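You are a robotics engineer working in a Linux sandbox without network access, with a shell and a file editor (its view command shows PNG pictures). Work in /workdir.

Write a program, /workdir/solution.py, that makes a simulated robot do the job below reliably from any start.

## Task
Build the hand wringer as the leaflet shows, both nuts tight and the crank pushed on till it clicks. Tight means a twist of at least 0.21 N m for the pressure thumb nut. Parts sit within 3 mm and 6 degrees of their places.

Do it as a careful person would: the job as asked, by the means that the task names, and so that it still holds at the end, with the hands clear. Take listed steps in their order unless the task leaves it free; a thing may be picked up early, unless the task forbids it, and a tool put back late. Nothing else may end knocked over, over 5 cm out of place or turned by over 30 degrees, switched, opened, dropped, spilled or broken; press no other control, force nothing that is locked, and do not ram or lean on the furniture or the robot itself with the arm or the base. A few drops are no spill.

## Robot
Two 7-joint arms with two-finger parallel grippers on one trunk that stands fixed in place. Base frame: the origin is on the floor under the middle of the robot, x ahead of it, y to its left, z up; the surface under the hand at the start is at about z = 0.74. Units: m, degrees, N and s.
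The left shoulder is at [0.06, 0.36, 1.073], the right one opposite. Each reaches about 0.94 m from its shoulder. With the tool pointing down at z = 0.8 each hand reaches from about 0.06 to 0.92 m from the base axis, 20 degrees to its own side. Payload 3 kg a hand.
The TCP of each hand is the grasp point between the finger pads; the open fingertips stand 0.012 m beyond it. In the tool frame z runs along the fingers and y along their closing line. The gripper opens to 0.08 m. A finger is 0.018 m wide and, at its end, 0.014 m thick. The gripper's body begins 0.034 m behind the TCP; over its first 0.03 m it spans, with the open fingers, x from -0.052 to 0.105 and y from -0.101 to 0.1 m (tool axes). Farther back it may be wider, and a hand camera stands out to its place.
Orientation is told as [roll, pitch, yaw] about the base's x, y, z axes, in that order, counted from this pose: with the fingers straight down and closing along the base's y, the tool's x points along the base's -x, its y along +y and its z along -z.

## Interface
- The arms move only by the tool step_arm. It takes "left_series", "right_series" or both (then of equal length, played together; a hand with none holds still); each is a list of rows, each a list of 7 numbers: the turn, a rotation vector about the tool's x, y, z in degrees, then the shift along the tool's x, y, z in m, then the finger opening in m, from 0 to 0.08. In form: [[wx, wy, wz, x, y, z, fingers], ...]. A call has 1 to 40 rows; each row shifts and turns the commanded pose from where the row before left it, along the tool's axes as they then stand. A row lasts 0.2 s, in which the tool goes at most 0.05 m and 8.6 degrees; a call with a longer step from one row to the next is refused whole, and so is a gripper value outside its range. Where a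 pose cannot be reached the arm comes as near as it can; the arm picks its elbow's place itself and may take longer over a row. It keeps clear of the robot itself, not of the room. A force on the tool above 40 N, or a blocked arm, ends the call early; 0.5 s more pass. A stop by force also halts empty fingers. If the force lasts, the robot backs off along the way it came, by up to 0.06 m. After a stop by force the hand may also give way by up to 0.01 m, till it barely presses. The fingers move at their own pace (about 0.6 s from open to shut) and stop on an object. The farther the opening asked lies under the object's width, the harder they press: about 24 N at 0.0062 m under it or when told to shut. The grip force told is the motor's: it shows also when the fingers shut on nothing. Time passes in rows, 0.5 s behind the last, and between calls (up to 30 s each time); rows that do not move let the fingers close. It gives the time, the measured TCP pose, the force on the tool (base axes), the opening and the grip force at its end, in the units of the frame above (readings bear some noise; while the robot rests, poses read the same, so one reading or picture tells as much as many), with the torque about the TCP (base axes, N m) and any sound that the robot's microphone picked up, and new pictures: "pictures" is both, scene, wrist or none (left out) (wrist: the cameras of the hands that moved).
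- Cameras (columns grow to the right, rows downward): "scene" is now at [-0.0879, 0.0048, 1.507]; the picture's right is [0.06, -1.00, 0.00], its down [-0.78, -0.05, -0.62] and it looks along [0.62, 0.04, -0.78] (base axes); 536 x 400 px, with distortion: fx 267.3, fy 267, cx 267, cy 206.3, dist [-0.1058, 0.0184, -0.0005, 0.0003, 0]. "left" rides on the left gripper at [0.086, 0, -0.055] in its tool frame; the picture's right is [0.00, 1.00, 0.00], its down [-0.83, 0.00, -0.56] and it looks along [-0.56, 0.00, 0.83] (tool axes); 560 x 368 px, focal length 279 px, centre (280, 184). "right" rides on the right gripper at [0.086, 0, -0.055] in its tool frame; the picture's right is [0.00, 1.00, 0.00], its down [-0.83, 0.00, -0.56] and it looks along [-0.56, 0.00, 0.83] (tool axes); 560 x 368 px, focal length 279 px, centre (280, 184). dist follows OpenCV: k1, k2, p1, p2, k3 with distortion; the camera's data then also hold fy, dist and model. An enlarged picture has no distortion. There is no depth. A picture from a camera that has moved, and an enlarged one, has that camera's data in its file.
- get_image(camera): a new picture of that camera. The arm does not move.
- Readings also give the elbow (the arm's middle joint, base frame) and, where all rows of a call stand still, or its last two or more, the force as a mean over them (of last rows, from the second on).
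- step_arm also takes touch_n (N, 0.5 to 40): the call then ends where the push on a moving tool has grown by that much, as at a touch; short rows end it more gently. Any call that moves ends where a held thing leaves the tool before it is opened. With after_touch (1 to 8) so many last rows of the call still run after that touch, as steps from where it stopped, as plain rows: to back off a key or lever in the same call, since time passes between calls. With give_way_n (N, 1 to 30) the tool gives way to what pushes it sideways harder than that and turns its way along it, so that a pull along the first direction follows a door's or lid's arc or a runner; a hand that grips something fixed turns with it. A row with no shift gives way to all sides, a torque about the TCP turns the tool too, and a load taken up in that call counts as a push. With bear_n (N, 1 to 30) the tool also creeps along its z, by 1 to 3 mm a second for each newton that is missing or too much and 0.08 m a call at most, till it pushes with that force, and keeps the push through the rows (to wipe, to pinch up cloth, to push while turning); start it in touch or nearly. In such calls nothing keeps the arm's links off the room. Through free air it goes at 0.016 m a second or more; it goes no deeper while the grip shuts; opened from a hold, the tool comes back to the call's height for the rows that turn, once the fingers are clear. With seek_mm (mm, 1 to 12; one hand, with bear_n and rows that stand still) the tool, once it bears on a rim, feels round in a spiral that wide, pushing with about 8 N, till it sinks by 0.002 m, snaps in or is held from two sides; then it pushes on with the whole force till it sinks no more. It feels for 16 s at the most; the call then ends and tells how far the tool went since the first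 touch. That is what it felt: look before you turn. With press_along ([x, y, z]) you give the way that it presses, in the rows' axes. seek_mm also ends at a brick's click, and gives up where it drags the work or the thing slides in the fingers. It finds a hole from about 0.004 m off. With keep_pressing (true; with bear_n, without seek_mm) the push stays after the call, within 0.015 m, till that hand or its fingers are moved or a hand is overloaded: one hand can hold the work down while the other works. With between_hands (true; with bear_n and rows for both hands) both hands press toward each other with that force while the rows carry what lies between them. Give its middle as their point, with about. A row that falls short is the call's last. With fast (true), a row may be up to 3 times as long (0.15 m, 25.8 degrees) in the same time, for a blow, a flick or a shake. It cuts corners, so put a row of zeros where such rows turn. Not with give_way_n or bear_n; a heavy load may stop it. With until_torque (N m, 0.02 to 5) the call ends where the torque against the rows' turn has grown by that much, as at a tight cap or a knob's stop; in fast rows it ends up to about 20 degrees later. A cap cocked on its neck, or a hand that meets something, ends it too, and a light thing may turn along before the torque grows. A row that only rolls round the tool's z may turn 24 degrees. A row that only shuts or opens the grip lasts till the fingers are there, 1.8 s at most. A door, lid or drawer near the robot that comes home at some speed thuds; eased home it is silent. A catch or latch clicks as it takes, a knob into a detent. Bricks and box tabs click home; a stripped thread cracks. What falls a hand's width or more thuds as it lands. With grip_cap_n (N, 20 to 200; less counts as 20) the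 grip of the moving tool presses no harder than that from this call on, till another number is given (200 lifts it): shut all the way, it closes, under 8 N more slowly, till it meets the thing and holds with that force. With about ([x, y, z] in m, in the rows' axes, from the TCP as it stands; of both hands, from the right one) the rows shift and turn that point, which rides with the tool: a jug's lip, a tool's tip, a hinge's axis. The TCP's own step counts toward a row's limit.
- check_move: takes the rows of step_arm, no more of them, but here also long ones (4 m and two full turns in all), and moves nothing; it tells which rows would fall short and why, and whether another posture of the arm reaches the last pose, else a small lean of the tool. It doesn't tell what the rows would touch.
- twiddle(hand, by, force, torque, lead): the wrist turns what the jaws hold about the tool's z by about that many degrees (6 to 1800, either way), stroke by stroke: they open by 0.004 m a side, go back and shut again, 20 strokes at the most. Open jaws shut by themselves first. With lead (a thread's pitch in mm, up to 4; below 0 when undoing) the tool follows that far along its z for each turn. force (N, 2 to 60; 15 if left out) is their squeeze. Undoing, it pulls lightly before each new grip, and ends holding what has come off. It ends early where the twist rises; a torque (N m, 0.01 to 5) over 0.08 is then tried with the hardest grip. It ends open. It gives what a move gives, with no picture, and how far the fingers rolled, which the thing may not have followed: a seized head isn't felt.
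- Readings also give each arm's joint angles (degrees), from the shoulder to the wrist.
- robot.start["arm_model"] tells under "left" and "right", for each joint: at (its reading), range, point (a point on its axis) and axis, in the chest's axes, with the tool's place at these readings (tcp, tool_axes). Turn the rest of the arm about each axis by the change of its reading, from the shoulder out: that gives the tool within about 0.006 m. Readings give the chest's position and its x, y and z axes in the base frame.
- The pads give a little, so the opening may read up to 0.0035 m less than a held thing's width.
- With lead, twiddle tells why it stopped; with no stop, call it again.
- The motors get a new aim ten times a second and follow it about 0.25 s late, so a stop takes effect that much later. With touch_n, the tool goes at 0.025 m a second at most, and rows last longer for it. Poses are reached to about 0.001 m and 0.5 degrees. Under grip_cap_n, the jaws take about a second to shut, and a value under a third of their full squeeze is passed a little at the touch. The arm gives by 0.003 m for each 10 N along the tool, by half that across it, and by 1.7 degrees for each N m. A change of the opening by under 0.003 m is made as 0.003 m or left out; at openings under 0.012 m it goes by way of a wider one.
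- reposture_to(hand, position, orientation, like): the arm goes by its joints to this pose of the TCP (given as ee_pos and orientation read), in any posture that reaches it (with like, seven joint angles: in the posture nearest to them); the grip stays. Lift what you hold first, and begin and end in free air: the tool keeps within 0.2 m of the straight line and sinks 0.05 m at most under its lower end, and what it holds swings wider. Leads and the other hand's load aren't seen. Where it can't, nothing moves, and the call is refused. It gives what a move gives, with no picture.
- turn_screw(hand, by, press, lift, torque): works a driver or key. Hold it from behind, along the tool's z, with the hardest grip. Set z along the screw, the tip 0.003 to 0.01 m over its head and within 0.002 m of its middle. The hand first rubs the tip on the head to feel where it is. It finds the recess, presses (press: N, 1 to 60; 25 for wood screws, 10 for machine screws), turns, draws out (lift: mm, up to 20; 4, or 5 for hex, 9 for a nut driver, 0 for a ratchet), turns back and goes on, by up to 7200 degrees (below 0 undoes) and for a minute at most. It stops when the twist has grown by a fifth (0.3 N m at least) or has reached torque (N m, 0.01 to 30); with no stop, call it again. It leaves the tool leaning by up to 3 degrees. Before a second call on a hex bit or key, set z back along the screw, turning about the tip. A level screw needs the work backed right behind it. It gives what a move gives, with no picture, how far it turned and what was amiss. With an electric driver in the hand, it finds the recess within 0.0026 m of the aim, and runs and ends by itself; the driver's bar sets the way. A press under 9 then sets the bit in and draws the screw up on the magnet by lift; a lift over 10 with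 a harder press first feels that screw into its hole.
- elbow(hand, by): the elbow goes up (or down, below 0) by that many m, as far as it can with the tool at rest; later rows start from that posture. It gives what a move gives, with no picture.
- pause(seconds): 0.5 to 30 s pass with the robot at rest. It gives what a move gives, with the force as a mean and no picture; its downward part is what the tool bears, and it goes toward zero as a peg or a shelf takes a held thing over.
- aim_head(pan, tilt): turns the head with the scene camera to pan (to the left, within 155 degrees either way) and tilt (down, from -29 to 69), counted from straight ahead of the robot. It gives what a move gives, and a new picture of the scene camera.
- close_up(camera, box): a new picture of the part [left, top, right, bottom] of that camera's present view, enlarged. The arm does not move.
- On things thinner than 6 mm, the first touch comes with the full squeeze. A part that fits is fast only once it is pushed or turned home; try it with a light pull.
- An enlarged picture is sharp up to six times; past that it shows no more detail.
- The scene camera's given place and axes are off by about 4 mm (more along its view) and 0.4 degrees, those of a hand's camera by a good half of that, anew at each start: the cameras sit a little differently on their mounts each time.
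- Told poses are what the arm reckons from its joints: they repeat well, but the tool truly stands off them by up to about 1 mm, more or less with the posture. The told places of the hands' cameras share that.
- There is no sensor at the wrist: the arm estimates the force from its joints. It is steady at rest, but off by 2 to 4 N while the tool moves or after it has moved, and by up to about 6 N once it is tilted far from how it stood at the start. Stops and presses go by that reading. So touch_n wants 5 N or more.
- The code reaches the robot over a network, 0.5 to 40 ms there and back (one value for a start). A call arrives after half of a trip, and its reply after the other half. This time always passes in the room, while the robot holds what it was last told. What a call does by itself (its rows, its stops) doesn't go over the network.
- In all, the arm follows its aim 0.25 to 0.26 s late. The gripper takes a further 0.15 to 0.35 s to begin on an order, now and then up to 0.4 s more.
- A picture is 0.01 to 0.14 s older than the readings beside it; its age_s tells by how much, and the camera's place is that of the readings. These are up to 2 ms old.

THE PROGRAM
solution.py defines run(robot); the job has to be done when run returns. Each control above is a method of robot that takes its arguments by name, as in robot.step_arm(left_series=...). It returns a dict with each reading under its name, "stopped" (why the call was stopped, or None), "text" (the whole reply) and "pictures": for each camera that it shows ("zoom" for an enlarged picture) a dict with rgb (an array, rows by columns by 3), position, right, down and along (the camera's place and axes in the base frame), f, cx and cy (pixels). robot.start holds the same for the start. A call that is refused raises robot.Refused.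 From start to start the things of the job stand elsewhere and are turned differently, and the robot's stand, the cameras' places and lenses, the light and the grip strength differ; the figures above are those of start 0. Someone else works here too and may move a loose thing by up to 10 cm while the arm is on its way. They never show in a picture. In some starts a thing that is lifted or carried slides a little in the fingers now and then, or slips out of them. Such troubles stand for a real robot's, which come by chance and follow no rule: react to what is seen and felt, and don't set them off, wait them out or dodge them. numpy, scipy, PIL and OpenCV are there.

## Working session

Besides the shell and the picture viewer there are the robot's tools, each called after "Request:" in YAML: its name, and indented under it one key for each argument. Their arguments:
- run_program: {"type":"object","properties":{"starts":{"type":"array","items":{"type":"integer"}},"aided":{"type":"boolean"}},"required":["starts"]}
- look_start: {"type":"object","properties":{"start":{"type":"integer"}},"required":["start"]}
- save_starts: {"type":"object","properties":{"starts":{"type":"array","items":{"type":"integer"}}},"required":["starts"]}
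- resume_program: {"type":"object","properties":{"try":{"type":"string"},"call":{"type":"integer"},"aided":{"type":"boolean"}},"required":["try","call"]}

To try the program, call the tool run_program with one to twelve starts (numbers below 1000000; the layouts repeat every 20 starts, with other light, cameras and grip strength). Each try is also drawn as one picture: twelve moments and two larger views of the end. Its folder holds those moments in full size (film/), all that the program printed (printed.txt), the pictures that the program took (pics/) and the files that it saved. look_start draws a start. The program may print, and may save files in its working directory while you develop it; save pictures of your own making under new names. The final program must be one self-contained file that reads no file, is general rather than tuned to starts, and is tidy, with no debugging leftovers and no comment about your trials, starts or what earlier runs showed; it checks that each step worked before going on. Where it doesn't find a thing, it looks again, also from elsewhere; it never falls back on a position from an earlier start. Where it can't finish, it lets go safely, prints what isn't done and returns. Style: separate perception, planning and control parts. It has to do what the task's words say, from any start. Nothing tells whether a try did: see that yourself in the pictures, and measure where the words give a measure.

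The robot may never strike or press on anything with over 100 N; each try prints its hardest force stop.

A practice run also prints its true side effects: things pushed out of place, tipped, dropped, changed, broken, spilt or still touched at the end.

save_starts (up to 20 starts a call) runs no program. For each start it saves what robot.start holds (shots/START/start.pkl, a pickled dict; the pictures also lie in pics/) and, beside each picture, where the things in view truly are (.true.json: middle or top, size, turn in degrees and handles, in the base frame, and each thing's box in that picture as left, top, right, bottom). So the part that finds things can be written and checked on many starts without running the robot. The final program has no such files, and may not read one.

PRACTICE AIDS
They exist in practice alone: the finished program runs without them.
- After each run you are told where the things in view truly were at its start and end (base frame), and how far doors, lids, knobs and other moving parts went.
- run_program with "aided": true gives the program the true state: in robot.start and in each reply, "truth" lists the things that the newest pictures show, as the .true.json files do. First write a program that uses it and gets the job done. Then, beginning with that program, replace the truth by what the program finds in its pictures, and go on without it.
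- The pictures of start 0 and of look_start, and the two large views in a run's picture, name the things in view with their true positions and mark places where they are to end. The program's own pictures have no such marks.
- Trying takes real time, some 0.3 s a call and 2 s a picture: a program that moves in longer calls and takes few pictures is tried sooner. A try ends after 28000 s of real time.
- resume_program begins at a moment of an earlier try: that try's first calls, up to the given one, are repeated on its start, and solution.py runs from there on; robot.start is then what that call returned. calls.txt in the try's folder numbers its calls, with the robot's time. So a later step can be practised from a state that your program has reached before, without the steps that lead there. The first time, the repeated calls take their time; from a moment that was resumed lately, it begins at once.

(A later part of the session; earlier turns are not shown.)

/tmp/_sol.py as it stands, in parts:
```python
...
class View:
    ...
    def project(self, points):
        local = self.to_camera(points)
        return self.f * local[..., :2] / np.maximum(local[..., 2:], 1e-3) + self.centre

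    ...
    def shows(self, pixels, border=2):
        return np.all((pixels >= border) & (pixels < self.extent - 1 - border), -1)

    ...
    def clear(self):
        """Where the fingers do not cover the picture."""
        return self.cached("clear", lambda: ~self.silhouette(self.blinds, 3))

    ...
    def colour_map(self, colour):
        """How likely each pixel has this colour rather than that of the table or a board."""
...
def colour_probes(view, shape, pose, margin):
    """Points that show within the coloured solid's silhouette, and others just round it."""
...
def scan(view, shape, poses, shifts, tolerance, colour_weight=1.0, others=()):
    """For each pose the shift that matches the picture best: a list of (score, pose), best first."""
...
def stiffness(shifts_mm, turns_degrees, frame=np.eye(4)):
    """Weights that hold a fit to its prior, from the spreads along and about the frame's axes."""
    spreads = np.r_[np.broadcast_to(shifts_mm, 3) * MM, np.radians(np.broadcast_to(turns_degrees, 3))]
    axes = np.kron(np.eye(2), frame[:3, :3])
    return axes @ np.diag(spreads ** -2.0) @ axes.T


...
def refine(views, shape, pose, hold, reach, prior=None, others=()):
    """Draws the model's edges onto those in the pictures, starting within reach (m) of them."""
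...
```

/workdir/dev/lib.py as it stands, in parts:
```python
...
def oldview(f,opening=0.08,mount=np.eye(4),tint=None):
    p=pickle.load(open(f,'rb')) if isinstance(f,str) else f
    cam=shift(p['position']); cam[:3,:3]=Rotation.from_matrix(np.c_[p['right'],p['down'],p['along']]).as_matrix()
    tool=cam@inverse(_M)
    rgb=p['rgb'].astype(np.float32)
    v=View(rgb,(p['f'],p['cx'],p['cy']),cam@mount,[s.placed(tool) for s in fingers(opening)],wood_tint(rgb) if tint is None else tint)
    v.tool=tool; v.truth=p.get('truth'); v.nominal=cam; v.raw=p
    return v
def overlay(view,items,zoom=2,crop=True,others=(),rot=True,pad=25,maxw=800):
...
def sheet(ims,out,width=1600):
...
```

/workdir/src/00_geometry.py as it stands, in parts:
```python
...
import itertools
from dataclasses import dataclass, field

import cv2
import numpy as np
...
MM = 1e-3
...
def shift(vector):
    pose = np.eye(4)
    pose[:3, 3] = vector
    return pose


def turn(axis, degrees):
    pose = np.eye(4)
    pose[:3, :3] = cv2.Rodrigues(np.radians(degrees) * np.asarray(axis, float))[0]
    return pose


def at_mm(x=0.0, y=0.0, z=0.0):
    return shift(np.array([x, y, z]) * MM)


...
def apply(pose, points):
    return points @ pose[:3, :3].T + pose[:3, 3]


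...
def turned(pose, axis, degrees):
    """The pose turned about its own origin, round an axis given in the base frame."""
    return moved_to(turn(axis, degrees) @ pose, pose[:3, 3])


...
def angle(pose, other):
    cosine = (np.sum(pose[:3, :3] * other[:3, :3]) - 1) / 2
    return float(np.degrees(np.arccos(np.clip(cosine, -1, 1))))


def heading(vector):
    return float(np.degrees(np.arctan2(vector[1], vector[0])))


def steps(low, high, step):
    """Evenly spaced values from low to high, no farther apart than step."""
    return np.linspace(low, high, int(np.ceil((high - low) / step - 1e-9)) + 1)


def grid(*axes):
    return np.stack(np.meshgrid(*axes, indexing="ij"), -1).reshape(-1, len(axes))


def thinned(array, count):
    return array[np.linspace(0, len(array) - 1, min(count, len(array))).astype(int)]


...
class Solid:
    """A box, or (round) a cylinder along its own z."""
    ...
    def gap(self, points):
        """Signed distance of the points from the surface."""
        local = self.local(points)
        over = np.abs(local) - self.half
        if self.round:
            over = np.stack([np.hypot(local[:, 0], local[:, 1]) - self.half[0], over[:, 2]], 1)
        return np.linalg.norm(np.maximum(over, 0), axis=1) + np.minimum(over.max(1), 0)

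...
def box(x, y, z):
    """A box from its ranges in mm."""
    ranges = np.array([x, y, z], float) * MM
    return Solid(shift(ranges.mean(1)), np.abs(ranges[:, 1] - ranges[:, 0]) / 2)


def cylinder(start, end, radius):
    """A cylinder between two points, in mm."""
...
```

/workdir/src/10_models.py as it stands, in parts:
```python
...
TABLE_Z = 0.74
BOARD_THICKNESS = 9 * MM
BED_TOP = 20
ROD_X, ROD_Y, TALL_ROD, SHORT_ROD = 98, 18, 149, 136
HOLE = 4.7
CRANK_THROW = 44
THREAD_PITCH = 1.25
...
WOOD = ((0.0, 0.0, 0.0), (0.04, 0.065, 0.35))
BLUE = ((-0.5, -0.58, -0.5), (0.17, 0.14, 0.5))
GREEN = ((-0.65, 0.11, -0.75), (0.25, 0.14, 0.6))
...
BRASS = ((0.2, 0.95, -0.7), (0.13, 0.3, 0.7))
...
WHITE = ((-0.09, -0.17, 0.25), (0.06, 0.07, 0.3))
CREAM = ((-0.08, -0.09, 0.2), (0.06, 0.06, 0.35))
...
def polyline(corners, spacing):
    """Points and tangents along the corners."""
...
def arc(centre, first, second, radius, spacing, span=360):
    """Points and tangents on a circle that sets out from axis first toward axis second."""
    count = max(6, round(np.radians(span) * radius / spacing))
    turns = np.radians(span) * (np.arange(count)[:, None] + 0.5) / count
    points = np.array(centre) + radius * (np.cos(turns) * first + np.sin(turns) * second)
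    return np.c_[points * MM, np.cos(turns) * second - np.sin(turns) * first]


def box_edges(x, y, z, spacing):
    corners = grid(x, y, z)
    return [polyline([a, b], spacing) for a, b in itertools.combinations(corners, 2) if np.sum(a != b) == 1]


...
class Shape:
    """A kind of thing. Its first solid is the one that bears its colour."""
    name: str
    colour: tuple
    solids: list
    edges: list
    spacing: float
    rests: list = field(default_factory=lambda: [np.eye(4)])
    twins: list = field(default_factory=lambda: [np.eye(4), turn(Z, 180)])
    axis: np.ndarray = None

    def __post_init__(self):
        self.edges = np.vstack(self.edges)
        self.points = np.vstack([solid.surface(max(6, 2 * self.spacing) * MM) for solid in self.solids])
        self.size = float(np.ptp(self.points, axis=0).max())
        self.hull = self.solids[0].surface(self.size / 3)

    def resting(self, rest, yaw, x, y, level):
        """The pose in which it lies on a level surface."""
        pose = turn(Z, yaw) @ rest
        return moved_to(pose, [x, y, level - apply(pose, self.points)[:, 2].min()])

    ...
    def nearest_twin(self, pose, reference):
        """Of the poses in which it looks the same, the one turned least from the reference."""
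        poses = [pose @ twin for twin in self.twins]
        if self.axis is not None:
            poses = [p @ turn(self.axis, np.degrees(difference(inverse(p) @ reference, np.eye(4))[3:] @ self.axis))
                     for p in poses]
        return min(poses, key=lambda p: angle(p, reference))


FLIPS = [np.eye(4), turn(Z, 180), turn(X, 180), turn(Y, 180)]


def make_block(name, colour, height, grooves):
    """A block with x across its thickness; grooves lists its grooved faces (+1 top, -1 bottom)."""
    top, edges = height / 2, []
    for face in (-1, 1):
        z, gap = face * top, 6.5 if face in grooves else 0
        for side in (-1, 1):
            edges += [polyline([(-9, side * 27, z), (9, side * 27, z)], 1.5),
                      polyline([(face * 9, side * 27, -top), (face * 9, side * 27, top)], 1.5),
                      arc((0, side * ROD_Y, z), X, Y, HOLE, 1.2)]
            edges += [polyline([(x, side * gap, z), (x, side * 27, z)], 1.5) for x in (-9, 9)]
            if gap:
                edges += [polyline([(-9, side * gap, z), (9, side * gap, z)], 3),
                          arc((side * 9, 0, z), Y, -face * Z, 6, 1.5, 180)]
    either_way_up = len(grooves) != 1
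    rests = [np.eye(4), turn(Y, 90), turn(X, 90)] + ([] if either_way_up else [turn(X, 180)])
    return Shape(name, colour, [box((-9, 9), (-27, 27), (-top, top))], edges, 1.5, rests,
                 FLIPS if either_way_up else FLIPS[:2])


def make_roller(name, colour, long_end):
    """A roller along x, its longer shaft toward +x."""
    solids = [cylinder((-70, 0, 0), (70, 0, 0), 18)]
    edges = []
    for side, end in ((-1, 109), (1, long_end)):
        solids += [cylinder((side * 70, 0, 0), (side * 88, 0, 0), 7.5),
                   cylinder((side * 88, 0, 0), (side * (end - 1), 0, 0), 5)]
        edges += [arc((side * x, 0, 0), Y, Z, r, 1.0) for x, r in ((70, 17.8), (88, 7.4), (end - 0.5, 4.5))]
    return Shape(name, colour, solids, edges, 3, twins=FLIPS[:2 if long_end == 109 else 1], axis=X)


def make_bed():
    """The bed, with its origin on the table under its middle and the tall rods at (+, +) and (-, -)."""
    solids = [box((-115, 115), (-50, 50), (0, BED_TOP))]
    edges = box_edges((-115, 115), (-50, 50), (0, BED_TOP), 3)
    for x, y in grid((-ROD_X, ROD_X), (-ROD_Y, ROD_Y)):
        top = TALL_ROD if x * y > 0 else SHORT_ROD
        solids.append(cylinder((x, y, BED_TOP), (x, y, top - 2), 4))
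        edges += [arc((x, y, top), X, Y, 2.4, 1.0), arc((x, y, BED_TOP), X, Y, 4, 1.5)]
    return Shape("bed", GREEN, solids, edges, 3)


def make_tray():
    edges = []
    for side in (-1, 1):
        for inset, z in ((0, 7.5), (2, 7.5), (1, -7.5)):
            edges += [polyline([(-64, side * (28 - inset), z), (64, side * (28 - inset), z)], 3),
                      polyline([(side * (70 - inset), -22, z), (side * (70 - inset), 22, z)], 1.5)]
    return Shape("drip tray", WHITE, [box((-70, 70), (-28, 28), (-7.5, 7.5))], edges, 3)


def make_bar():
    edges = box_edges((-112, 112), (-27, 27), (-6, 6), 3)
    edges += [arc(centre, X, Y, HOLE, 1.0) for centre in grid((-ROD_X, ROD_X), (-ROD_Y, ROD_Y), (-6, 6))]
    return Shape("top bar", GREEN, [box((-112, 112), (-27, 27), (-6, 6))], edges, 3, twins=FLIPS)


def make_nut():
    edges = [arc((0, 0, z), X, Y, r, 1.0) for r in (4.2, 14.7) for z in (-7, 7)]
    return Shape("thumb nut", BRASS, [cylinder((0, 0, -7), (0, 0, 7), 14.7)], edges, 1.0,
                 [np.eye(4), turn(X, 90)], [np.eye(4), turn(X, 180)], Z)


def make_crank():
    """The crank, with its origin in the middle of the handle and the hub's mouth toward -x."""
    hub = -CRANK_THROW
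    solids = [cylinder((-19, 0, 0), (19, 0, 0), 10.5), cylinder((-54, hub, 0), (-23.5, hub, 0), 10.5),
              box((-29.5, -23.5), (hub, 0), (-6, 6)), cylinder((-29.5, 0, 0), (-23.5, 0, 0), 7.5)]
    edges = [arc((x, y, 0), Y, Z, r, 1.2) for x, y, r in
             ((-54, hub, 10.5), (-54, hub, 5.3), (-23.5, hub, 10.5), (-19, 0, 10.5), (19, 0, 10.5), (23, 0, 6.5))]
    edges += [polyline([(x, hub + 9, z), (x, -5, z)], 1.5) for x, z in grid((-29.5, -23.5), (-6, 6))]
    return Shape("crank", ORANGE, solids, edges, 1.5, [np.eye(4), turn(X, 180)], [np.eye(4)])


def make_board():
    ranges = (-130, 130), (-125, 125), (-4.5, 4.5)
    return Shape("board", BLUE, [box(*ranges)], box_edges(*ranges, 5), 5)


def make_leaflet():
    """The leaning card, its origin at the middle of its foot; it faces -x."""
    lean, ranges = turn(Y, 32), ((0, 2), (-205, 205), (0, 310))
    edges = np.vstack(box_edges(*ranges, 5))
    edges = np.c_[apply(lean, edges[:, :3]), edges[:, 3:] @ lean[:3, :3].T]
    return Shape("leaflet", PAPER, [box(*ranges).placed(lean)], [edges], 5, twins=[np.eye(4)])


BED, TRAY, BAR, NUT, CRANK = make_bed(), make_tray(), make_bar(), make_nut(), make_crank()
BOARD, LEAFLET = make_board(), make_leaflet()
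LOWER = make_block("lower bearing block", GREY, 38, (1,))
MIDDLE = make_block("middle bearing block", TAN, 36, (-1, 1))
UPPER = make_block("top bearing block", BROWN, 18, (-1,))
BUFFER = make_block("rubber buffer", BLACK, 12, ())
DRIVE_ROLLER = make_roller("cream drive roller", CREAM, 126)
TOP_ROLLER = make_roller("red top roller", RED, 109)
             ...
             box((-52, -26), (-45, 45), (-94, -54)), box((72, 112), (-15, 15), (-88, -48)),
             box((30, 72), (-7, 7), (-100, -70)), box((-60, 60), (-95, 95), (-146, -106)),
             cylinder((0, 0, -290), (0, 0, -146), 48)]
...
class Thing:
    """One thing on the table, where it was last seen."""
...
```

View /tmp/a.png

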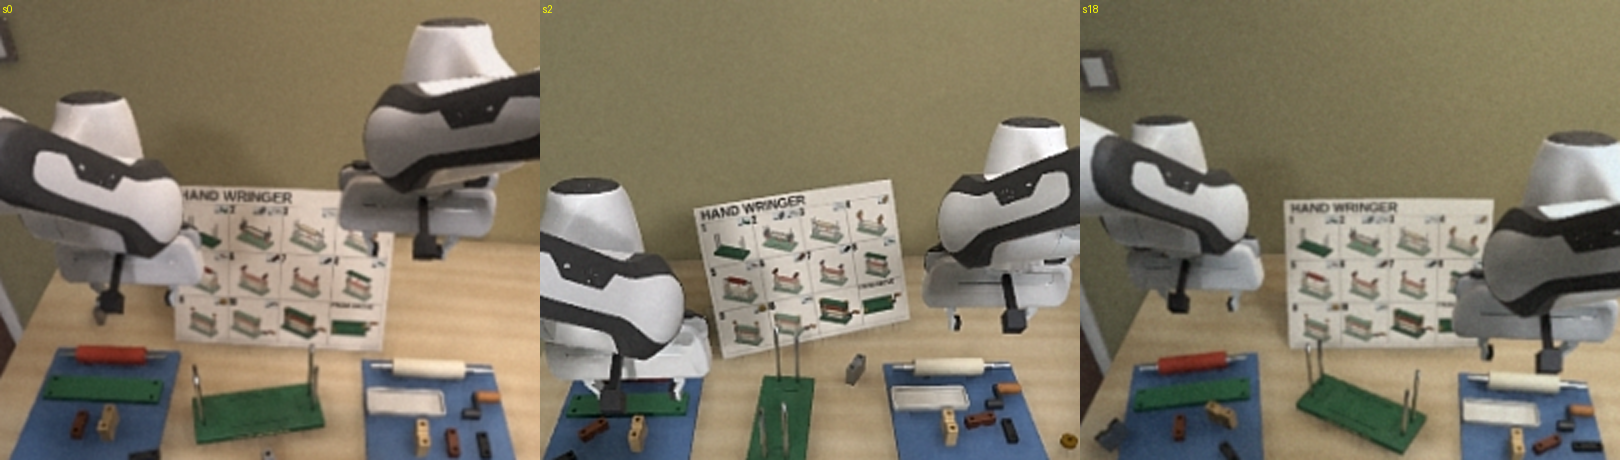

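```bash
cd /workdir && python - <<'E'
s=open('src/10_models.py').read()
def rep(a,b):
    global s
    assert s.count(a)==1,a
    s=s.replace(a,b)
rep("CRANK_THROW = 44","CRANK_THROW = 43")
rep("z, gap = face * top, 6.5 if face in grooves else 0","z, gap = face * top, 6 if face in grooves else 0")
rep('''    solids = [cylinder((-70, 0, 0), (70, 0, 0), 18)]
    edges = []
    for side, end in ((-1, 109), (1, long_end)):
        solids += [cylinder((side * 70, 0, 0), (side * 88, 0, 0), 7.5),
                   cylinder((side * 88, 0, 0), (side * (end - 1), 0, 0), 5)]
        edges += [arc((side * x, 0, 0), Y, Z, r, 1.0) for x, r in ((70, 17.8), (88, 7.4), (end - 0.5, 4.5))]
''','''    solids = [cylinder((-66, 0, 0), (66, 0, 0), 18)]
    edges = []
    for side, end in ((-1, 109), (1, long_end)):
        solids += [cylinder((side * 66, 0, 0), (side * 88, 0, 0), 8),
                   cylinder((side * 88, 0, 0), (side * (end - 0.5), 0, 0), 4.9)]
        edges += [arc((side * x, 0, 0), Y, Z, r, 1.0) for x, r in ((67.8, 16.8), (88, 7.9), (end - 0.2, 4.2))]
''')
rep('''    solids = [box((-115, 115), (-50, 50), (0, BED_TOP))]
    edges = box_edges((-115, 115), (-50, 50), (0, BED_TOP), 3)
    for x, y in grid((-ROD_X, ROD_X), (-ROD_Y, ROD_Y)):
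        top = TALL_ROD if x * y > 0 else SHORT_ROD
        solids.append(cylinder((x, y, BED_TOP), (x, y, top - 2), 4))
        edges += [arc((x, y, top), X, Y, 2.4, 1.0), arc((x, y, BED_TOP), X, Y, 4, 1.5)]
    return Shape("bed", GREEN, solids, edges, 3)
''','''    slab = (-114.6, 114.6), (-49.6, 49.6), (4.8, 19.1)
    solids, edges = [box(*slab)], box_edges(*slab, 3)
    for x, y in grid((-ROD_X, ROD_X), (-ROD_Y, ROD_Y)):
        top, tip, taper = (TALL_ROD, 3, 1) if x * y > 0 else (SHORT_ROD, 2, 5)
        solids.append(cylinder((x, y, BED_TOP), (x, y, top - taper), 3.9))
        edges.append(arc((x, y, top + 0.2), X, Y, tip, 1.0))
    return Shape("bed", GREEN, solids, edges, 3, stand=4.8 * MM)
''')
rep('''        for inset, z in ((0, 7.5), (2, 7.5), (1, -7.5)):
            edges += [polyline([(-64, side * (28 - inset), z), (64, side * (28 - inset), z)], 3),
                      polyline([(side * (70 - inset), -22, z), (side * (70 - inset), 22, z)], 1.5)]
    return Shape("drip tray", WHITE, [box((-70, 70), (-28, 28), (-7.5, 7.5))], edges, 3)
''','''        for inset, z in ((0.2, 7.3), (0.2, -4.5)):
            edges += [polyline([(-63, side * (28 - inset), z), (63, side * (28 - inset), z)], 3),
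                      polyline([(side * (70 - inset), -21, z), (side * (70 - inset), 21, z)], 1.0)]
    return Shape("drip tray", WHITE, [box((-69.8, 69.8), (-27.8, 27.8), (-4.5, 7.3))], edges, 3, stand=3 * MM)
''')
rep('''    edges = box_edges((-112, 112), (-27, 27), (-6, 6), 3)
    edges += [arc(centre, X, Y, HOLE, 1.0) for centre in grid((-ROD_X, ROD_X), (-ROD_Y, ROD_Y), (-6, 6))]
    return Shape("top bar", GREEN, [box((-112, 112), (-27, 27), (-6, 6))], edges, 3, twins=FLIPS)
''','''    slab = (-111.8, 111.8), (-26.9, 26.9), (-5.9, 5.9)
    holes = [arc(centre, X, Y, HOLE, 1.0) for centre in grid((-ROD_X, ROD_X), (-ROD_Y, ROD_Y), (-6, 6))]
    return Shape("top bar", GREEN, [box(*slab)], box_edges(*slab, 3) + holes, 3, twins=FLIPS)
''')
rep('''    edges = [arc((0, 0, z), X, Y, r, 1.0) for r in (4.2, 14.7) for z in (-7, 7)]
    return Shape("thumb nut", BRASS, [cylinder((0, 0, -7), (0, 0, 7), 14.7)], edges, 1.0,
                 [np.eye(4), turn(X, 90)], [np.eye(4), turn(X, 180)], Z)
''','''    """A knurled disc with a boss under it."""
    solids = [cylinder((0, 0, -3), (0, 0, 7), 14.9), cylinder((0, 0, -7), (0, 0, -3), 8)]
    edges = [arc((0, 0, z), X, Y, r, gap) for r, z, gap in
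             ((4.3, 7, 0.5), (14.9, 7, 1), (14.9, -3, 1), (8, -7, 1), (4.3, -7, 0.5))]
    return Shape("thumb nut", BRASS, solids, edges, 1.0, [np.eye(4), turn(X, 90), turn(X, 180)], [np.eye(4)], Z)
''')
rep('''    solids = [cylinder((-19, 0, 0), (19, 0, 0), 10.5), cylinder((-54, hub, 0), (-23.5, hub, 0), 10.5),
              box((-29.5, -23.5), (hub, 0), (-6, 6)), cylinder((-29.5, 0, 0), (-23.5, 0, 0), 7.5)]
    edges = [arc((x, y, 0), Y, Z, r, 1.2) for x, y, r in
             ((-54, hub, 10.5), (-54, hub, 5.3), (-23.5, hub, 10.5), (-19, 0, 10.5), (19, 0, 10.5), (23, 0, 6.5))]
    edges += [polyline([(x, hub + 9, z), (x, -5, z)], 1.5) for x, z in grid((-29.5, -23.5), (-6, 6))]
''','''    solids = [cylinder((-18.5, 0, 0), (18.5, 0, 0), 10.5), cylinder((-53.5, hub, 0), (-23.9, hub, 0), 10.4),
              box((-29.3, -23.9), (hub, 0), (-6.5, 6.5)), cylinder((-29.3, 0, 0), (-23.9, 0, 0), 8)]
    edges = [arc((x, y, 0), Y, Z, r, 1.2) for x, y, r in
             ((-53.5, hub, 10.4), (-53.5, hub, 5.4), (-23.9, hub, 10.4), (-29.3, 0, 8), (-18.5, 0, 10.5), (18.5, 0, 10.5))]
    edges += [polyline([(x, hub + 9, z), (x, -6, z)], 1.5) for x, z in grid((-29.3, -23.9), (-6.5, 6.5))]
''')
rep('''def make_board():
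    ranges = (-130, 130), (-125, 125), (-4.5, 4.5)
    return Shape("board", BLUE, [box(*ranges)], box_edges(*ranges, 5), 5)


''','')
rep("((0, 2), (-205, 205), (0, 310))","((0, 2), (-211, 211), (0, 322))")
rep("BOARD, LEAFLET = make_board(), make_leaflet()","LEAFLET = make_leaflet()")
rep('make_roller("cream drive roller", CREAM, 126)','make_roller("cream drive roller", CREAM, 125)')
rep('''    axis: np.ndarray = None

''','''    axis: np.ndarray = None
    stand: float = 0.0

''')
rep("level - apply(pose, self.points)[:, 2].min()])","level + self.stand - apply(pose, self.points)[:, 2].min()])")
rep('''        return min(poses, key=lambda p: angle(p, reference))
''','''        return min(poses, key=lambda p: angle(p, reference))

    @cached_property
    def attitudes(self):
        """All the different ways of lying on the table: pairs of a rest and a yaw."""
        step = 12 if self.size < 0.1 else 5
        result = []
        for rest in self.rests:
            span = next(yaw for yaw in (step, 180, 360) if self.looks_alike(turn(Z, yaw) @ rest, rest))
            result += [(rest, yaw) for yaw in range(0, span, step)]
        return result

    def looks_alike(self, pose, other, within=1.0):
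        return angle(self.nearest_twin(pose, other), other) < within
''')
rep("box((-60, 60), (-95, 95), (-146, -106))","box((-46, 46), (-95, 95), (-146, -106))")
open('src/10_models.py','w').write(s)
s=open('src/00_geometry.py').read()
rep("from dataclasses import dataclass, field\n","from dataclasses import dataclass, field\nfrom functools import cached_property\n")
open('src/00_geometry.py','w').write(s)
E
cat > src/30_finding.py <<'E'
# ---------------------------------------------------------------- perception: finding things

CELL = 3 * MM
CHART_X, CHART_Y = np.arange(0.15, 1.1, CELL), np.arange(-0.75, 0.75, CELL)
CHART = grid(CHART_X, CHART_Y)


def chart(view, layer, level):
    """A layer of the picture as seen from above, on a level plane."""
    pixels = view.project(np.c_[CHART, np.full(len(CHART), level)]).reshape(len(CHART_X), len(CHART_Y), 2)
    return cv2.remap(layer, np.clip(pixels, -10, 1e4).astype(np.float32), None, cv2.INTER_LINEAR)


class Ground:
    """The table's bare wood and the boards that lie on it."""

    def __init__(self, views):
        def votes(colour, level):
            return sum(chart(view, view.colour_map(colour), level) for view in views)

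        top = TABLE_Z + BOARD_THICKNESS
        blue = np.uint8((votes(BLUE, top) > 0.5) & (votes(WOOD, top) < 0.7))
        blue = cv2.morphologyEx(blue, cv2.MORPH_OPEN, np.ones((3, 3), np.uint8))
        blue = cv2.morphologyEx(blue, cv2.MORPH_CLOSE, np.ones((9, 9), np.uint8))
        self.boards = []
        for contour in cv2.findContours(blue, cv2.RETR_EXTERNAL, cv2.CHAIN_APPROX_SIMPLE)[0]:
            if cv2.contourArea(contour) * CELL ** 2 > 0.015:
                corners = contour[:, 0, ::-1] * CELL + CHART[0]
                centre, size, yaw = cv2.minAreaRect(np.float32(corners / MM))
                pose = at_mm(*centre) @ shift(Z * (top - BOARD_THICKNESS / 2)) @ turn(Z, yaw)
                self.boards.append(Solid(pose, np.r_[np.array(size) * MM + CELL, BOARD_THICKNESS] / 2))
        wood = cv2.morphologyEx(np.uint8(votes(WOOD, TABLE_Z) > 0.5), cv2.MORPH_OPEN, np.ones((3, 3), np.uint8))
        wood = cv2.morphologyEx(wood, cv2.MORPH_CLOSE, np.ones((25, 25), np.uint8))
        self.wood_margin = cv2.distanceTransform(wood, cv2.DIST_L2, 3) * CELL

    def outside_boards(self, points):
        """Distance along the table from the nearest board, below zero on one."""
        points = np.c_[points[:, :2], np.full(len(points), TABLE_Z + BOARD_THICKNESS / 2)]
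        return np.min([board.gap(points) for board in self.boards] + [np.ones(len(points))], 0)

    def level(self, position):
        return TABLE_Z + BOARD_THICKNESS * (self.outside_boards(np.array([position]))[0] < 0)

    def inside_wood(self, points):
        """Distance of the points from the rim of the bare table."""
        cells = np.clip(np.round((points[:, :2] - CHART[0]) / CELL), 0, np.array(self.wood_margin.shape) - 1)
        return self.wood_margin[tuple(cells.astype(int).T)]


def colour_spots(view, shape, count):
    """The places on the table where the picture shows most of the shape's colour."""
    middle = apply(shape.resting(np.eye(4), 0, 0, 0, TABLE_Z + BOARD_THICKNESS / 2), shape.solids[0].pose[:3, 3])
    cells = np.max(shape.solids[0].half) / CELL
    amount = cv2.GaussianBlur(chart(view, view.colour_map(shape.colour), middle[2]), (0, 0), 0.4 * cells)
    peaks = (amount == cv2.dilate(amount, np.ones((int(1.2 * cells) | 1,) * 2, np.uint8))) & (amount > 0.1)
    order = np.argsort(-amount[peaks])[:count]
    return CHART[peaks.ravel()][order] - middle[:2]


def colour_agreement(view, shape, pose):
    """How much of the silhouette has the shape's colour, less that round about it."""
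    shares = []
    for points in colour_probes(view, shape, pose, 3 * MM):
        pixels = view.project(points)
        column, row = np.round(pixels[view.shows(pixels)]).astype(int).T
        shares.append(view.colour_map(shape.colour)[row, column].sum() / (view.clear[row, column].sum() + 1))
    return shares[0] - 0.5 * shares[1]


def share_in_view(view, shape, pose):
    pixels = view.project(apply(pose, thinned(shape.points, 80)))
    column, row = np.round(pixels[view.shows(pixels)]).astype(int).T
    return view.clear[row, column].sum() / len(pixels)


def rated(views, shape, fit):
    """The fit as a thing, with a quality that counts edges, colour and the usual way of lying."""
    colour = np.mean([colour_agreement(view, shape, fit.pose) for view in views])
    usual = shape.looks_alike(fit.pose, turn(Z, heading(fit.pose[:2, 0])), 30)
    return Thing(shape, fit.pose, fit.support + 0.3 * colour + 0.03 * usual)


def match_at(view, shape, spot, window, level, leaning=False, others=()):
    """The best match of the shape lying within a window round the spot, or None."""
    tolerance = max(2.5 * MM, shape.size / 45)
    poses = [shape.resting(rest, yaw, *spot[:2], level) for rest, yaw in shape.attitudes]
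    if leaning:
        poses += [turned(pose, axis, lean) for pose in poses for lean in (-15, 15)
                  for axis in pose[:3, :3].T if abs(axis[2]) < 0.5]
    shifts = grid(steps(-window, window, tolerance), steps(-window, window, tolerance), [0])
    hold = stiffness((8, 8, 5), (10, 10, 10)) if leaning else stiffness((8, 8, 1.5), (0.5, 0.5, 10))
    ranked = scan(view, shape, poses, shifts, tolerance, others=others)[:10 if leaning else 4]
    fits = [refine([view], shape, pose, hold, 1.3 * tolerance, others=others) for _, pose in ranked]
    return max((rated([view], shape, fit) for fit in fits), key=lambda thing: thing.quality, default=None)


def sightings(views, shape, count, ground):
    """Likely places of the shape, each fitted to all the pictures that show it; best first."""
    found = []
    for view in views:
        for spot in colour_spots(view, shape, count):
            if any(np.linalg.norm(t.pose[:2, 3] - spot) < 0.3 * shape.size and t.quality > 0.8 for t in found):
                continue
            thing = match_at(view, shape, spot, 0.012 + 0.17 * shape.size, ground.level(spot))
            if thing is None or thing.quality < 0.4:
                continue
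            showing = [v for v in views if share_in_view(v, shape, thing.pose) > 0.6]
            if showing:
                leans = 1 if shape.size > 0.1 else 5
                fit = refine(showing, shape, thing.pose, stiffness((8, 8, 4), (leans, leans, 10)), 4 * MM)
                found.append(rated(showing, shape, fit))
    return sorted(found, key=lambda thing: -thing.quality)


def overlap(thing, other):
    """Whether two things claim the same room."""
    return any(np.mean(solid.gap(apply(a.pose, a.shape.points)) < MM) > 0.15
               for a, b in ((thing, other), (other, thing)) for solid in b.solids())


def pick_out(candidates, wanted, known):
    """Of the candidates the best that keep clear of each other and of the known things, as many as wanted."""
    chosen = []
    for thing in sorted(candidates, key=lambda thing: -thing.quality):
        if (sum(t.shape is thing.shape for t in chosen) < wanted[thing.shape]
                and not any(overlap(thing, other) for other in (*known, *chosen))):
            chosen.append(thing)
    return chosen


def find_leaflet(views):
    """The leaflet stands behind the work and faces the robot."""
    found = []
    for view in views:
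        poses = [shift([0.85, 0, TABLE_Z]) @ turn(Z, yaw) for yaw in range(-40, 41, 4)]
        shifts = grid(steps(-0.3, 0.3, 0.012), steps(-0.4, 0.4, 0.012), [0])
        for _, pose in scan(view, LEAFLET, poses, shifts, 0.012)[:2]:
            fit = refine(views, LEAFLET, pose, stiffness((20, 20, 1), (0.5, 0.5, 5)), 0.015)
            found.append(rated(views, LEAFLET, fit))
    return max(found, key=lambda thing: thing.quality, default=None)
E
cat >> dev/lib.py <<'E'
NAMES={'wringer bed':BED,'lower bearing block':LOWER,'middle bearing block':MIDDLE,'top bearing block':UPPER,'rubber buffer':BUFFER,'drip tray':TRAY,'cream drive roller':DRIVE_ROLLER,'red top roller':TOP_ROLLER,'top bar':BAR,'pressure thumb nut':NUT,'crank':CRANK}
WANT={BED:1,LOWER:2,MIDDLE:2,UPPER:2,BUFFER:2,TRAY:1,DRIVE_ROLLER:1,TOP_ROLLER:1,BAR:1,NUT:2,CRANK:1}
def truth_of(s):
    import json
    out=[]
    for f in glob.glob(f'/workdir/shots/{s%20}/pics/*.true.json'):
        d=json.load(open(f))
        for t in (d if isinstance(d,list) else d.get('things',d)):
            if t['name'] in NAMES and not any(o['name']==t['name'] and o['centre']==t['centre'] for o in out): out.append(t)
    return out
def centre_of(t):
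    p=apply(t.pose,t.shape.points); 
    if t.shape is BED: return t.pose[:3,3]+[0,0,.075]
    return apply(t.pose,(t.shape.points.min(0)+t.shape.points.max(0))/2)
E
cat > /tmp/t.py <<'E'
exec(open('/workdir/dev/lib.py').read())
for s in (2,5,7,18):
    t0=time.time()
    vs=[oldview(f'/workdir/runs/009_start{s}/sv_{h}{k}.pkl') for k in(0,1) for h in('left','right')]
    g=Ground(vs); print(s,[(b.pose[:2,3],b.half[:2]*2,round(heading(b.pose[:2,0]),1)) for b in g.boards])
    L=find_leaflet(vs[2:]); print('leaflet',L.pose[:3,3],heading(L.pose[:2,0]),L.quality,time.time()-t0)
    c=[t for sh,n in WANT.items() for t in sightings(vs,sh,n+2,g)]
    ch=pick_out(c,WANT,[L]); T=truth_of(s); print('time',time.time()-t0)
    for sh in WANT:
        o=[]
        for t in ch:
            if t.shape is sh:
                d=min((centre_of(t)-u['centre'] for u in T if NAMES[u['name']] is sh),key=np.linalg.norm)*1e3
                o.append(f'{t.quality:.2f} {np.round(d).astype(int)}')
        false=[t.quality for t in c if t.shape is sh and min(np.linalg.norm(centre_of(t)-u['centre']) for u in T if NAMES[u['name']] is sh)>.02]
        print('  ',sh.name,o,'false',round(max(false,default=0),2))
    if s==18: sheet([overlay(v,[(t.shape,t.pose) for t in ch+[L]],.7,crop=False) for v in vs],'/tmp/a.png')
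E
python /tmp/t.py
```

```text
2 [(array([ 0.76, -0.68]), array([0.14, 0.2 ]), 90.0), (array([0.7 , 0.33]), array([0.26, 0.3 ]), 90.0), (array([ 0.7 , -0.29]), array([0.26, 0.3 ]), 90.0)]
leaflet [ 0.95 -0.04  0.74] 17.15259401674652 0.9205906413250007 1.5738039016723633
time 22.828304052352905
   bed ['0.90 [ 3  0 -1]'] false 0.58
   lower bearing block ['0.90 [268 -38   0]', '0.81 [-262 -499    7]'] false 0.9
   middle bearing block ['1.23 [1 1 3]', '1.12 [-1 -2  1]'] false 0.53
   top bearing block ['1.18 [-1 -2  1]', '1.18 [1 1 3]'] false 1.04
   rubber buffer ['1.24 [1 1 3]', '1.19 [-1 -3  0]'] false 0.82
   drip tray ['0.84 [-372  504   -5]'] false 0.86
   cream drive roller ['0.70 [-88  47  -2]'] false 0.7
   red top roller ['0.96 [1 1 3]'] false 0.45
   top bar ['1.20 [1 1 2]'] false 0.64
   thumb nut ['1.19 [-2 -2  2]', '1.15 [0 1 1]'] false 0.72
   crank ['1.12 [-3  0  2]'] false 0.75
5 [(array([ 0.67, -0.63]), array([0.17, 0.27]), 31.3), (array([0.62, 0.45]), array([0.3 , 0.26]), 2.7), (array([ 0.61, -0.19]), array([0.3 , 0.26]), 2.5)]
leaflet [0.82 0.11 0.74] 4.44933203881568 0.9447357028689995 1.4274704456329346
time 23.365793704986572
   bed ['0.98 [ 0 -2  0]'] false 0.53
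   lower bearing block ['0.97 [-106  -78   -1]', '0.91 [-107  -44  -19]'] false 0.97
   middle bearing block ['1.09 [  5  -2 -11]', '1.02 [ 3 -2 -2]'] false 0.64
   top bearing block ['1.16 [ 1 -4  4]', '1.13 [  4  -1 -11]'] false 0.76
   rubber buffer ['1.16 [ 0 -3  4]', '1.16 [  5  -3 -13]'] false 0.84
   drip tray ['1.09 [ 4 -2 -2]'] false 0.81
   cream drive roller ['0.69 [ 98 443  -9]'] false 0.69
   red top roller ['1.09 [ 6 -1 -8]'] false 0.4
   top bar ['1.15 [ 5 -3 -9]'] false 0.57
   thumb nut ['0.99 [ 1 -3  1]', '0.85 [ 1 -2  0]'] false 0.68
   crank ['1.07 [ 0 -1  5]'] false 0.54
7 [(array([0.51, 0.36]), array([0.26, 0.3 ]), 86.6), (array([ 0.5 , -0.29]), array([0.26, 0.3 ]), 90.0)]
leaflet [0.72 0.08 0.74] -4.734986333483131 0.8049588908126105 1.5481092929840088
time 25.303679704666138
   bed ['1.01 [-1 -3  2]'] false 0.54
   lower bearing block ['0.94 [-110    7  -14]', '0.88 [ -64 -164   -1]'] false 0.94
   middle bearing block ['1.12 [-1  0  1]', '0.62 [ 192 -409  -17]'] false 0.62
   top bearing block ['1.23 [-1  0  0]', '1.18 [ 1 -2 -2]'] false 0.76
   rubber buffer ['0.93 [0 0 0]', '0.76 [359 252  12]'] false 0.82
   drip tray ['0.71 [543 216  -6]'] false 0.71
   cream drive roller ['0.64 [-69  48  -2]'] false 0.69
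   red top roller ['1.11 [-2 -1  3]'] false 0.38
   top bar ['1.15 [-1 -1  3]'] false 0.69
   thumb nut ['1.10 [ 0 -2  0]', '1.02 [ 1 -3 -1]'] false 0.77
   crank ['1.12 [1 0 1]'] false 0.6
18 [(array([0.62, 0.35]), array([0.3 , 0.28]), 11.3), (array([ 0.59, -0.29]), array([0.26, 0.3 ]), 86.9)]
leaflet [ 0.82 -0.03  0.74] 4.4592111075814485 1.066574228802201 1.365255355834961
time 23.4689462184906
   bed ['1.06 [ 0 -1 -3]'] false 0.51
   lower bearing block ['0.76 [-283 -217  -16]', '0.75 [649 168   0]'] false 0.76
   middle bearing block ['1.12 [-1  0  1]', '0.81 [ 442 -115  -19]'] false 0.81
   top bearing block ['1.22 [-2  1  1]', '1.18 [ 2 -3 -9]'] false 0.74
   rubber buffer ['1.22 [  2  -5 -11]', '1.19 [ 0  0 -4]'] false 0.83
   drip tray ['1.18 [ 0 -1 -3]'] false 0.81
   cream drive roller ['0.61 [121 407 -10]'] false 0.7
   red top roller ['1.07 [-1  0  0]'] false 0.35
   top bar ['1.23 [-2  0  1]'] false 0.81
   thumb nut ['1.12 [-1 -1 -3]', '0.90 [-2  0 -3]'] false 0.64
   crank ['1.14 [  3  -1 -10]'] false 0.54
```

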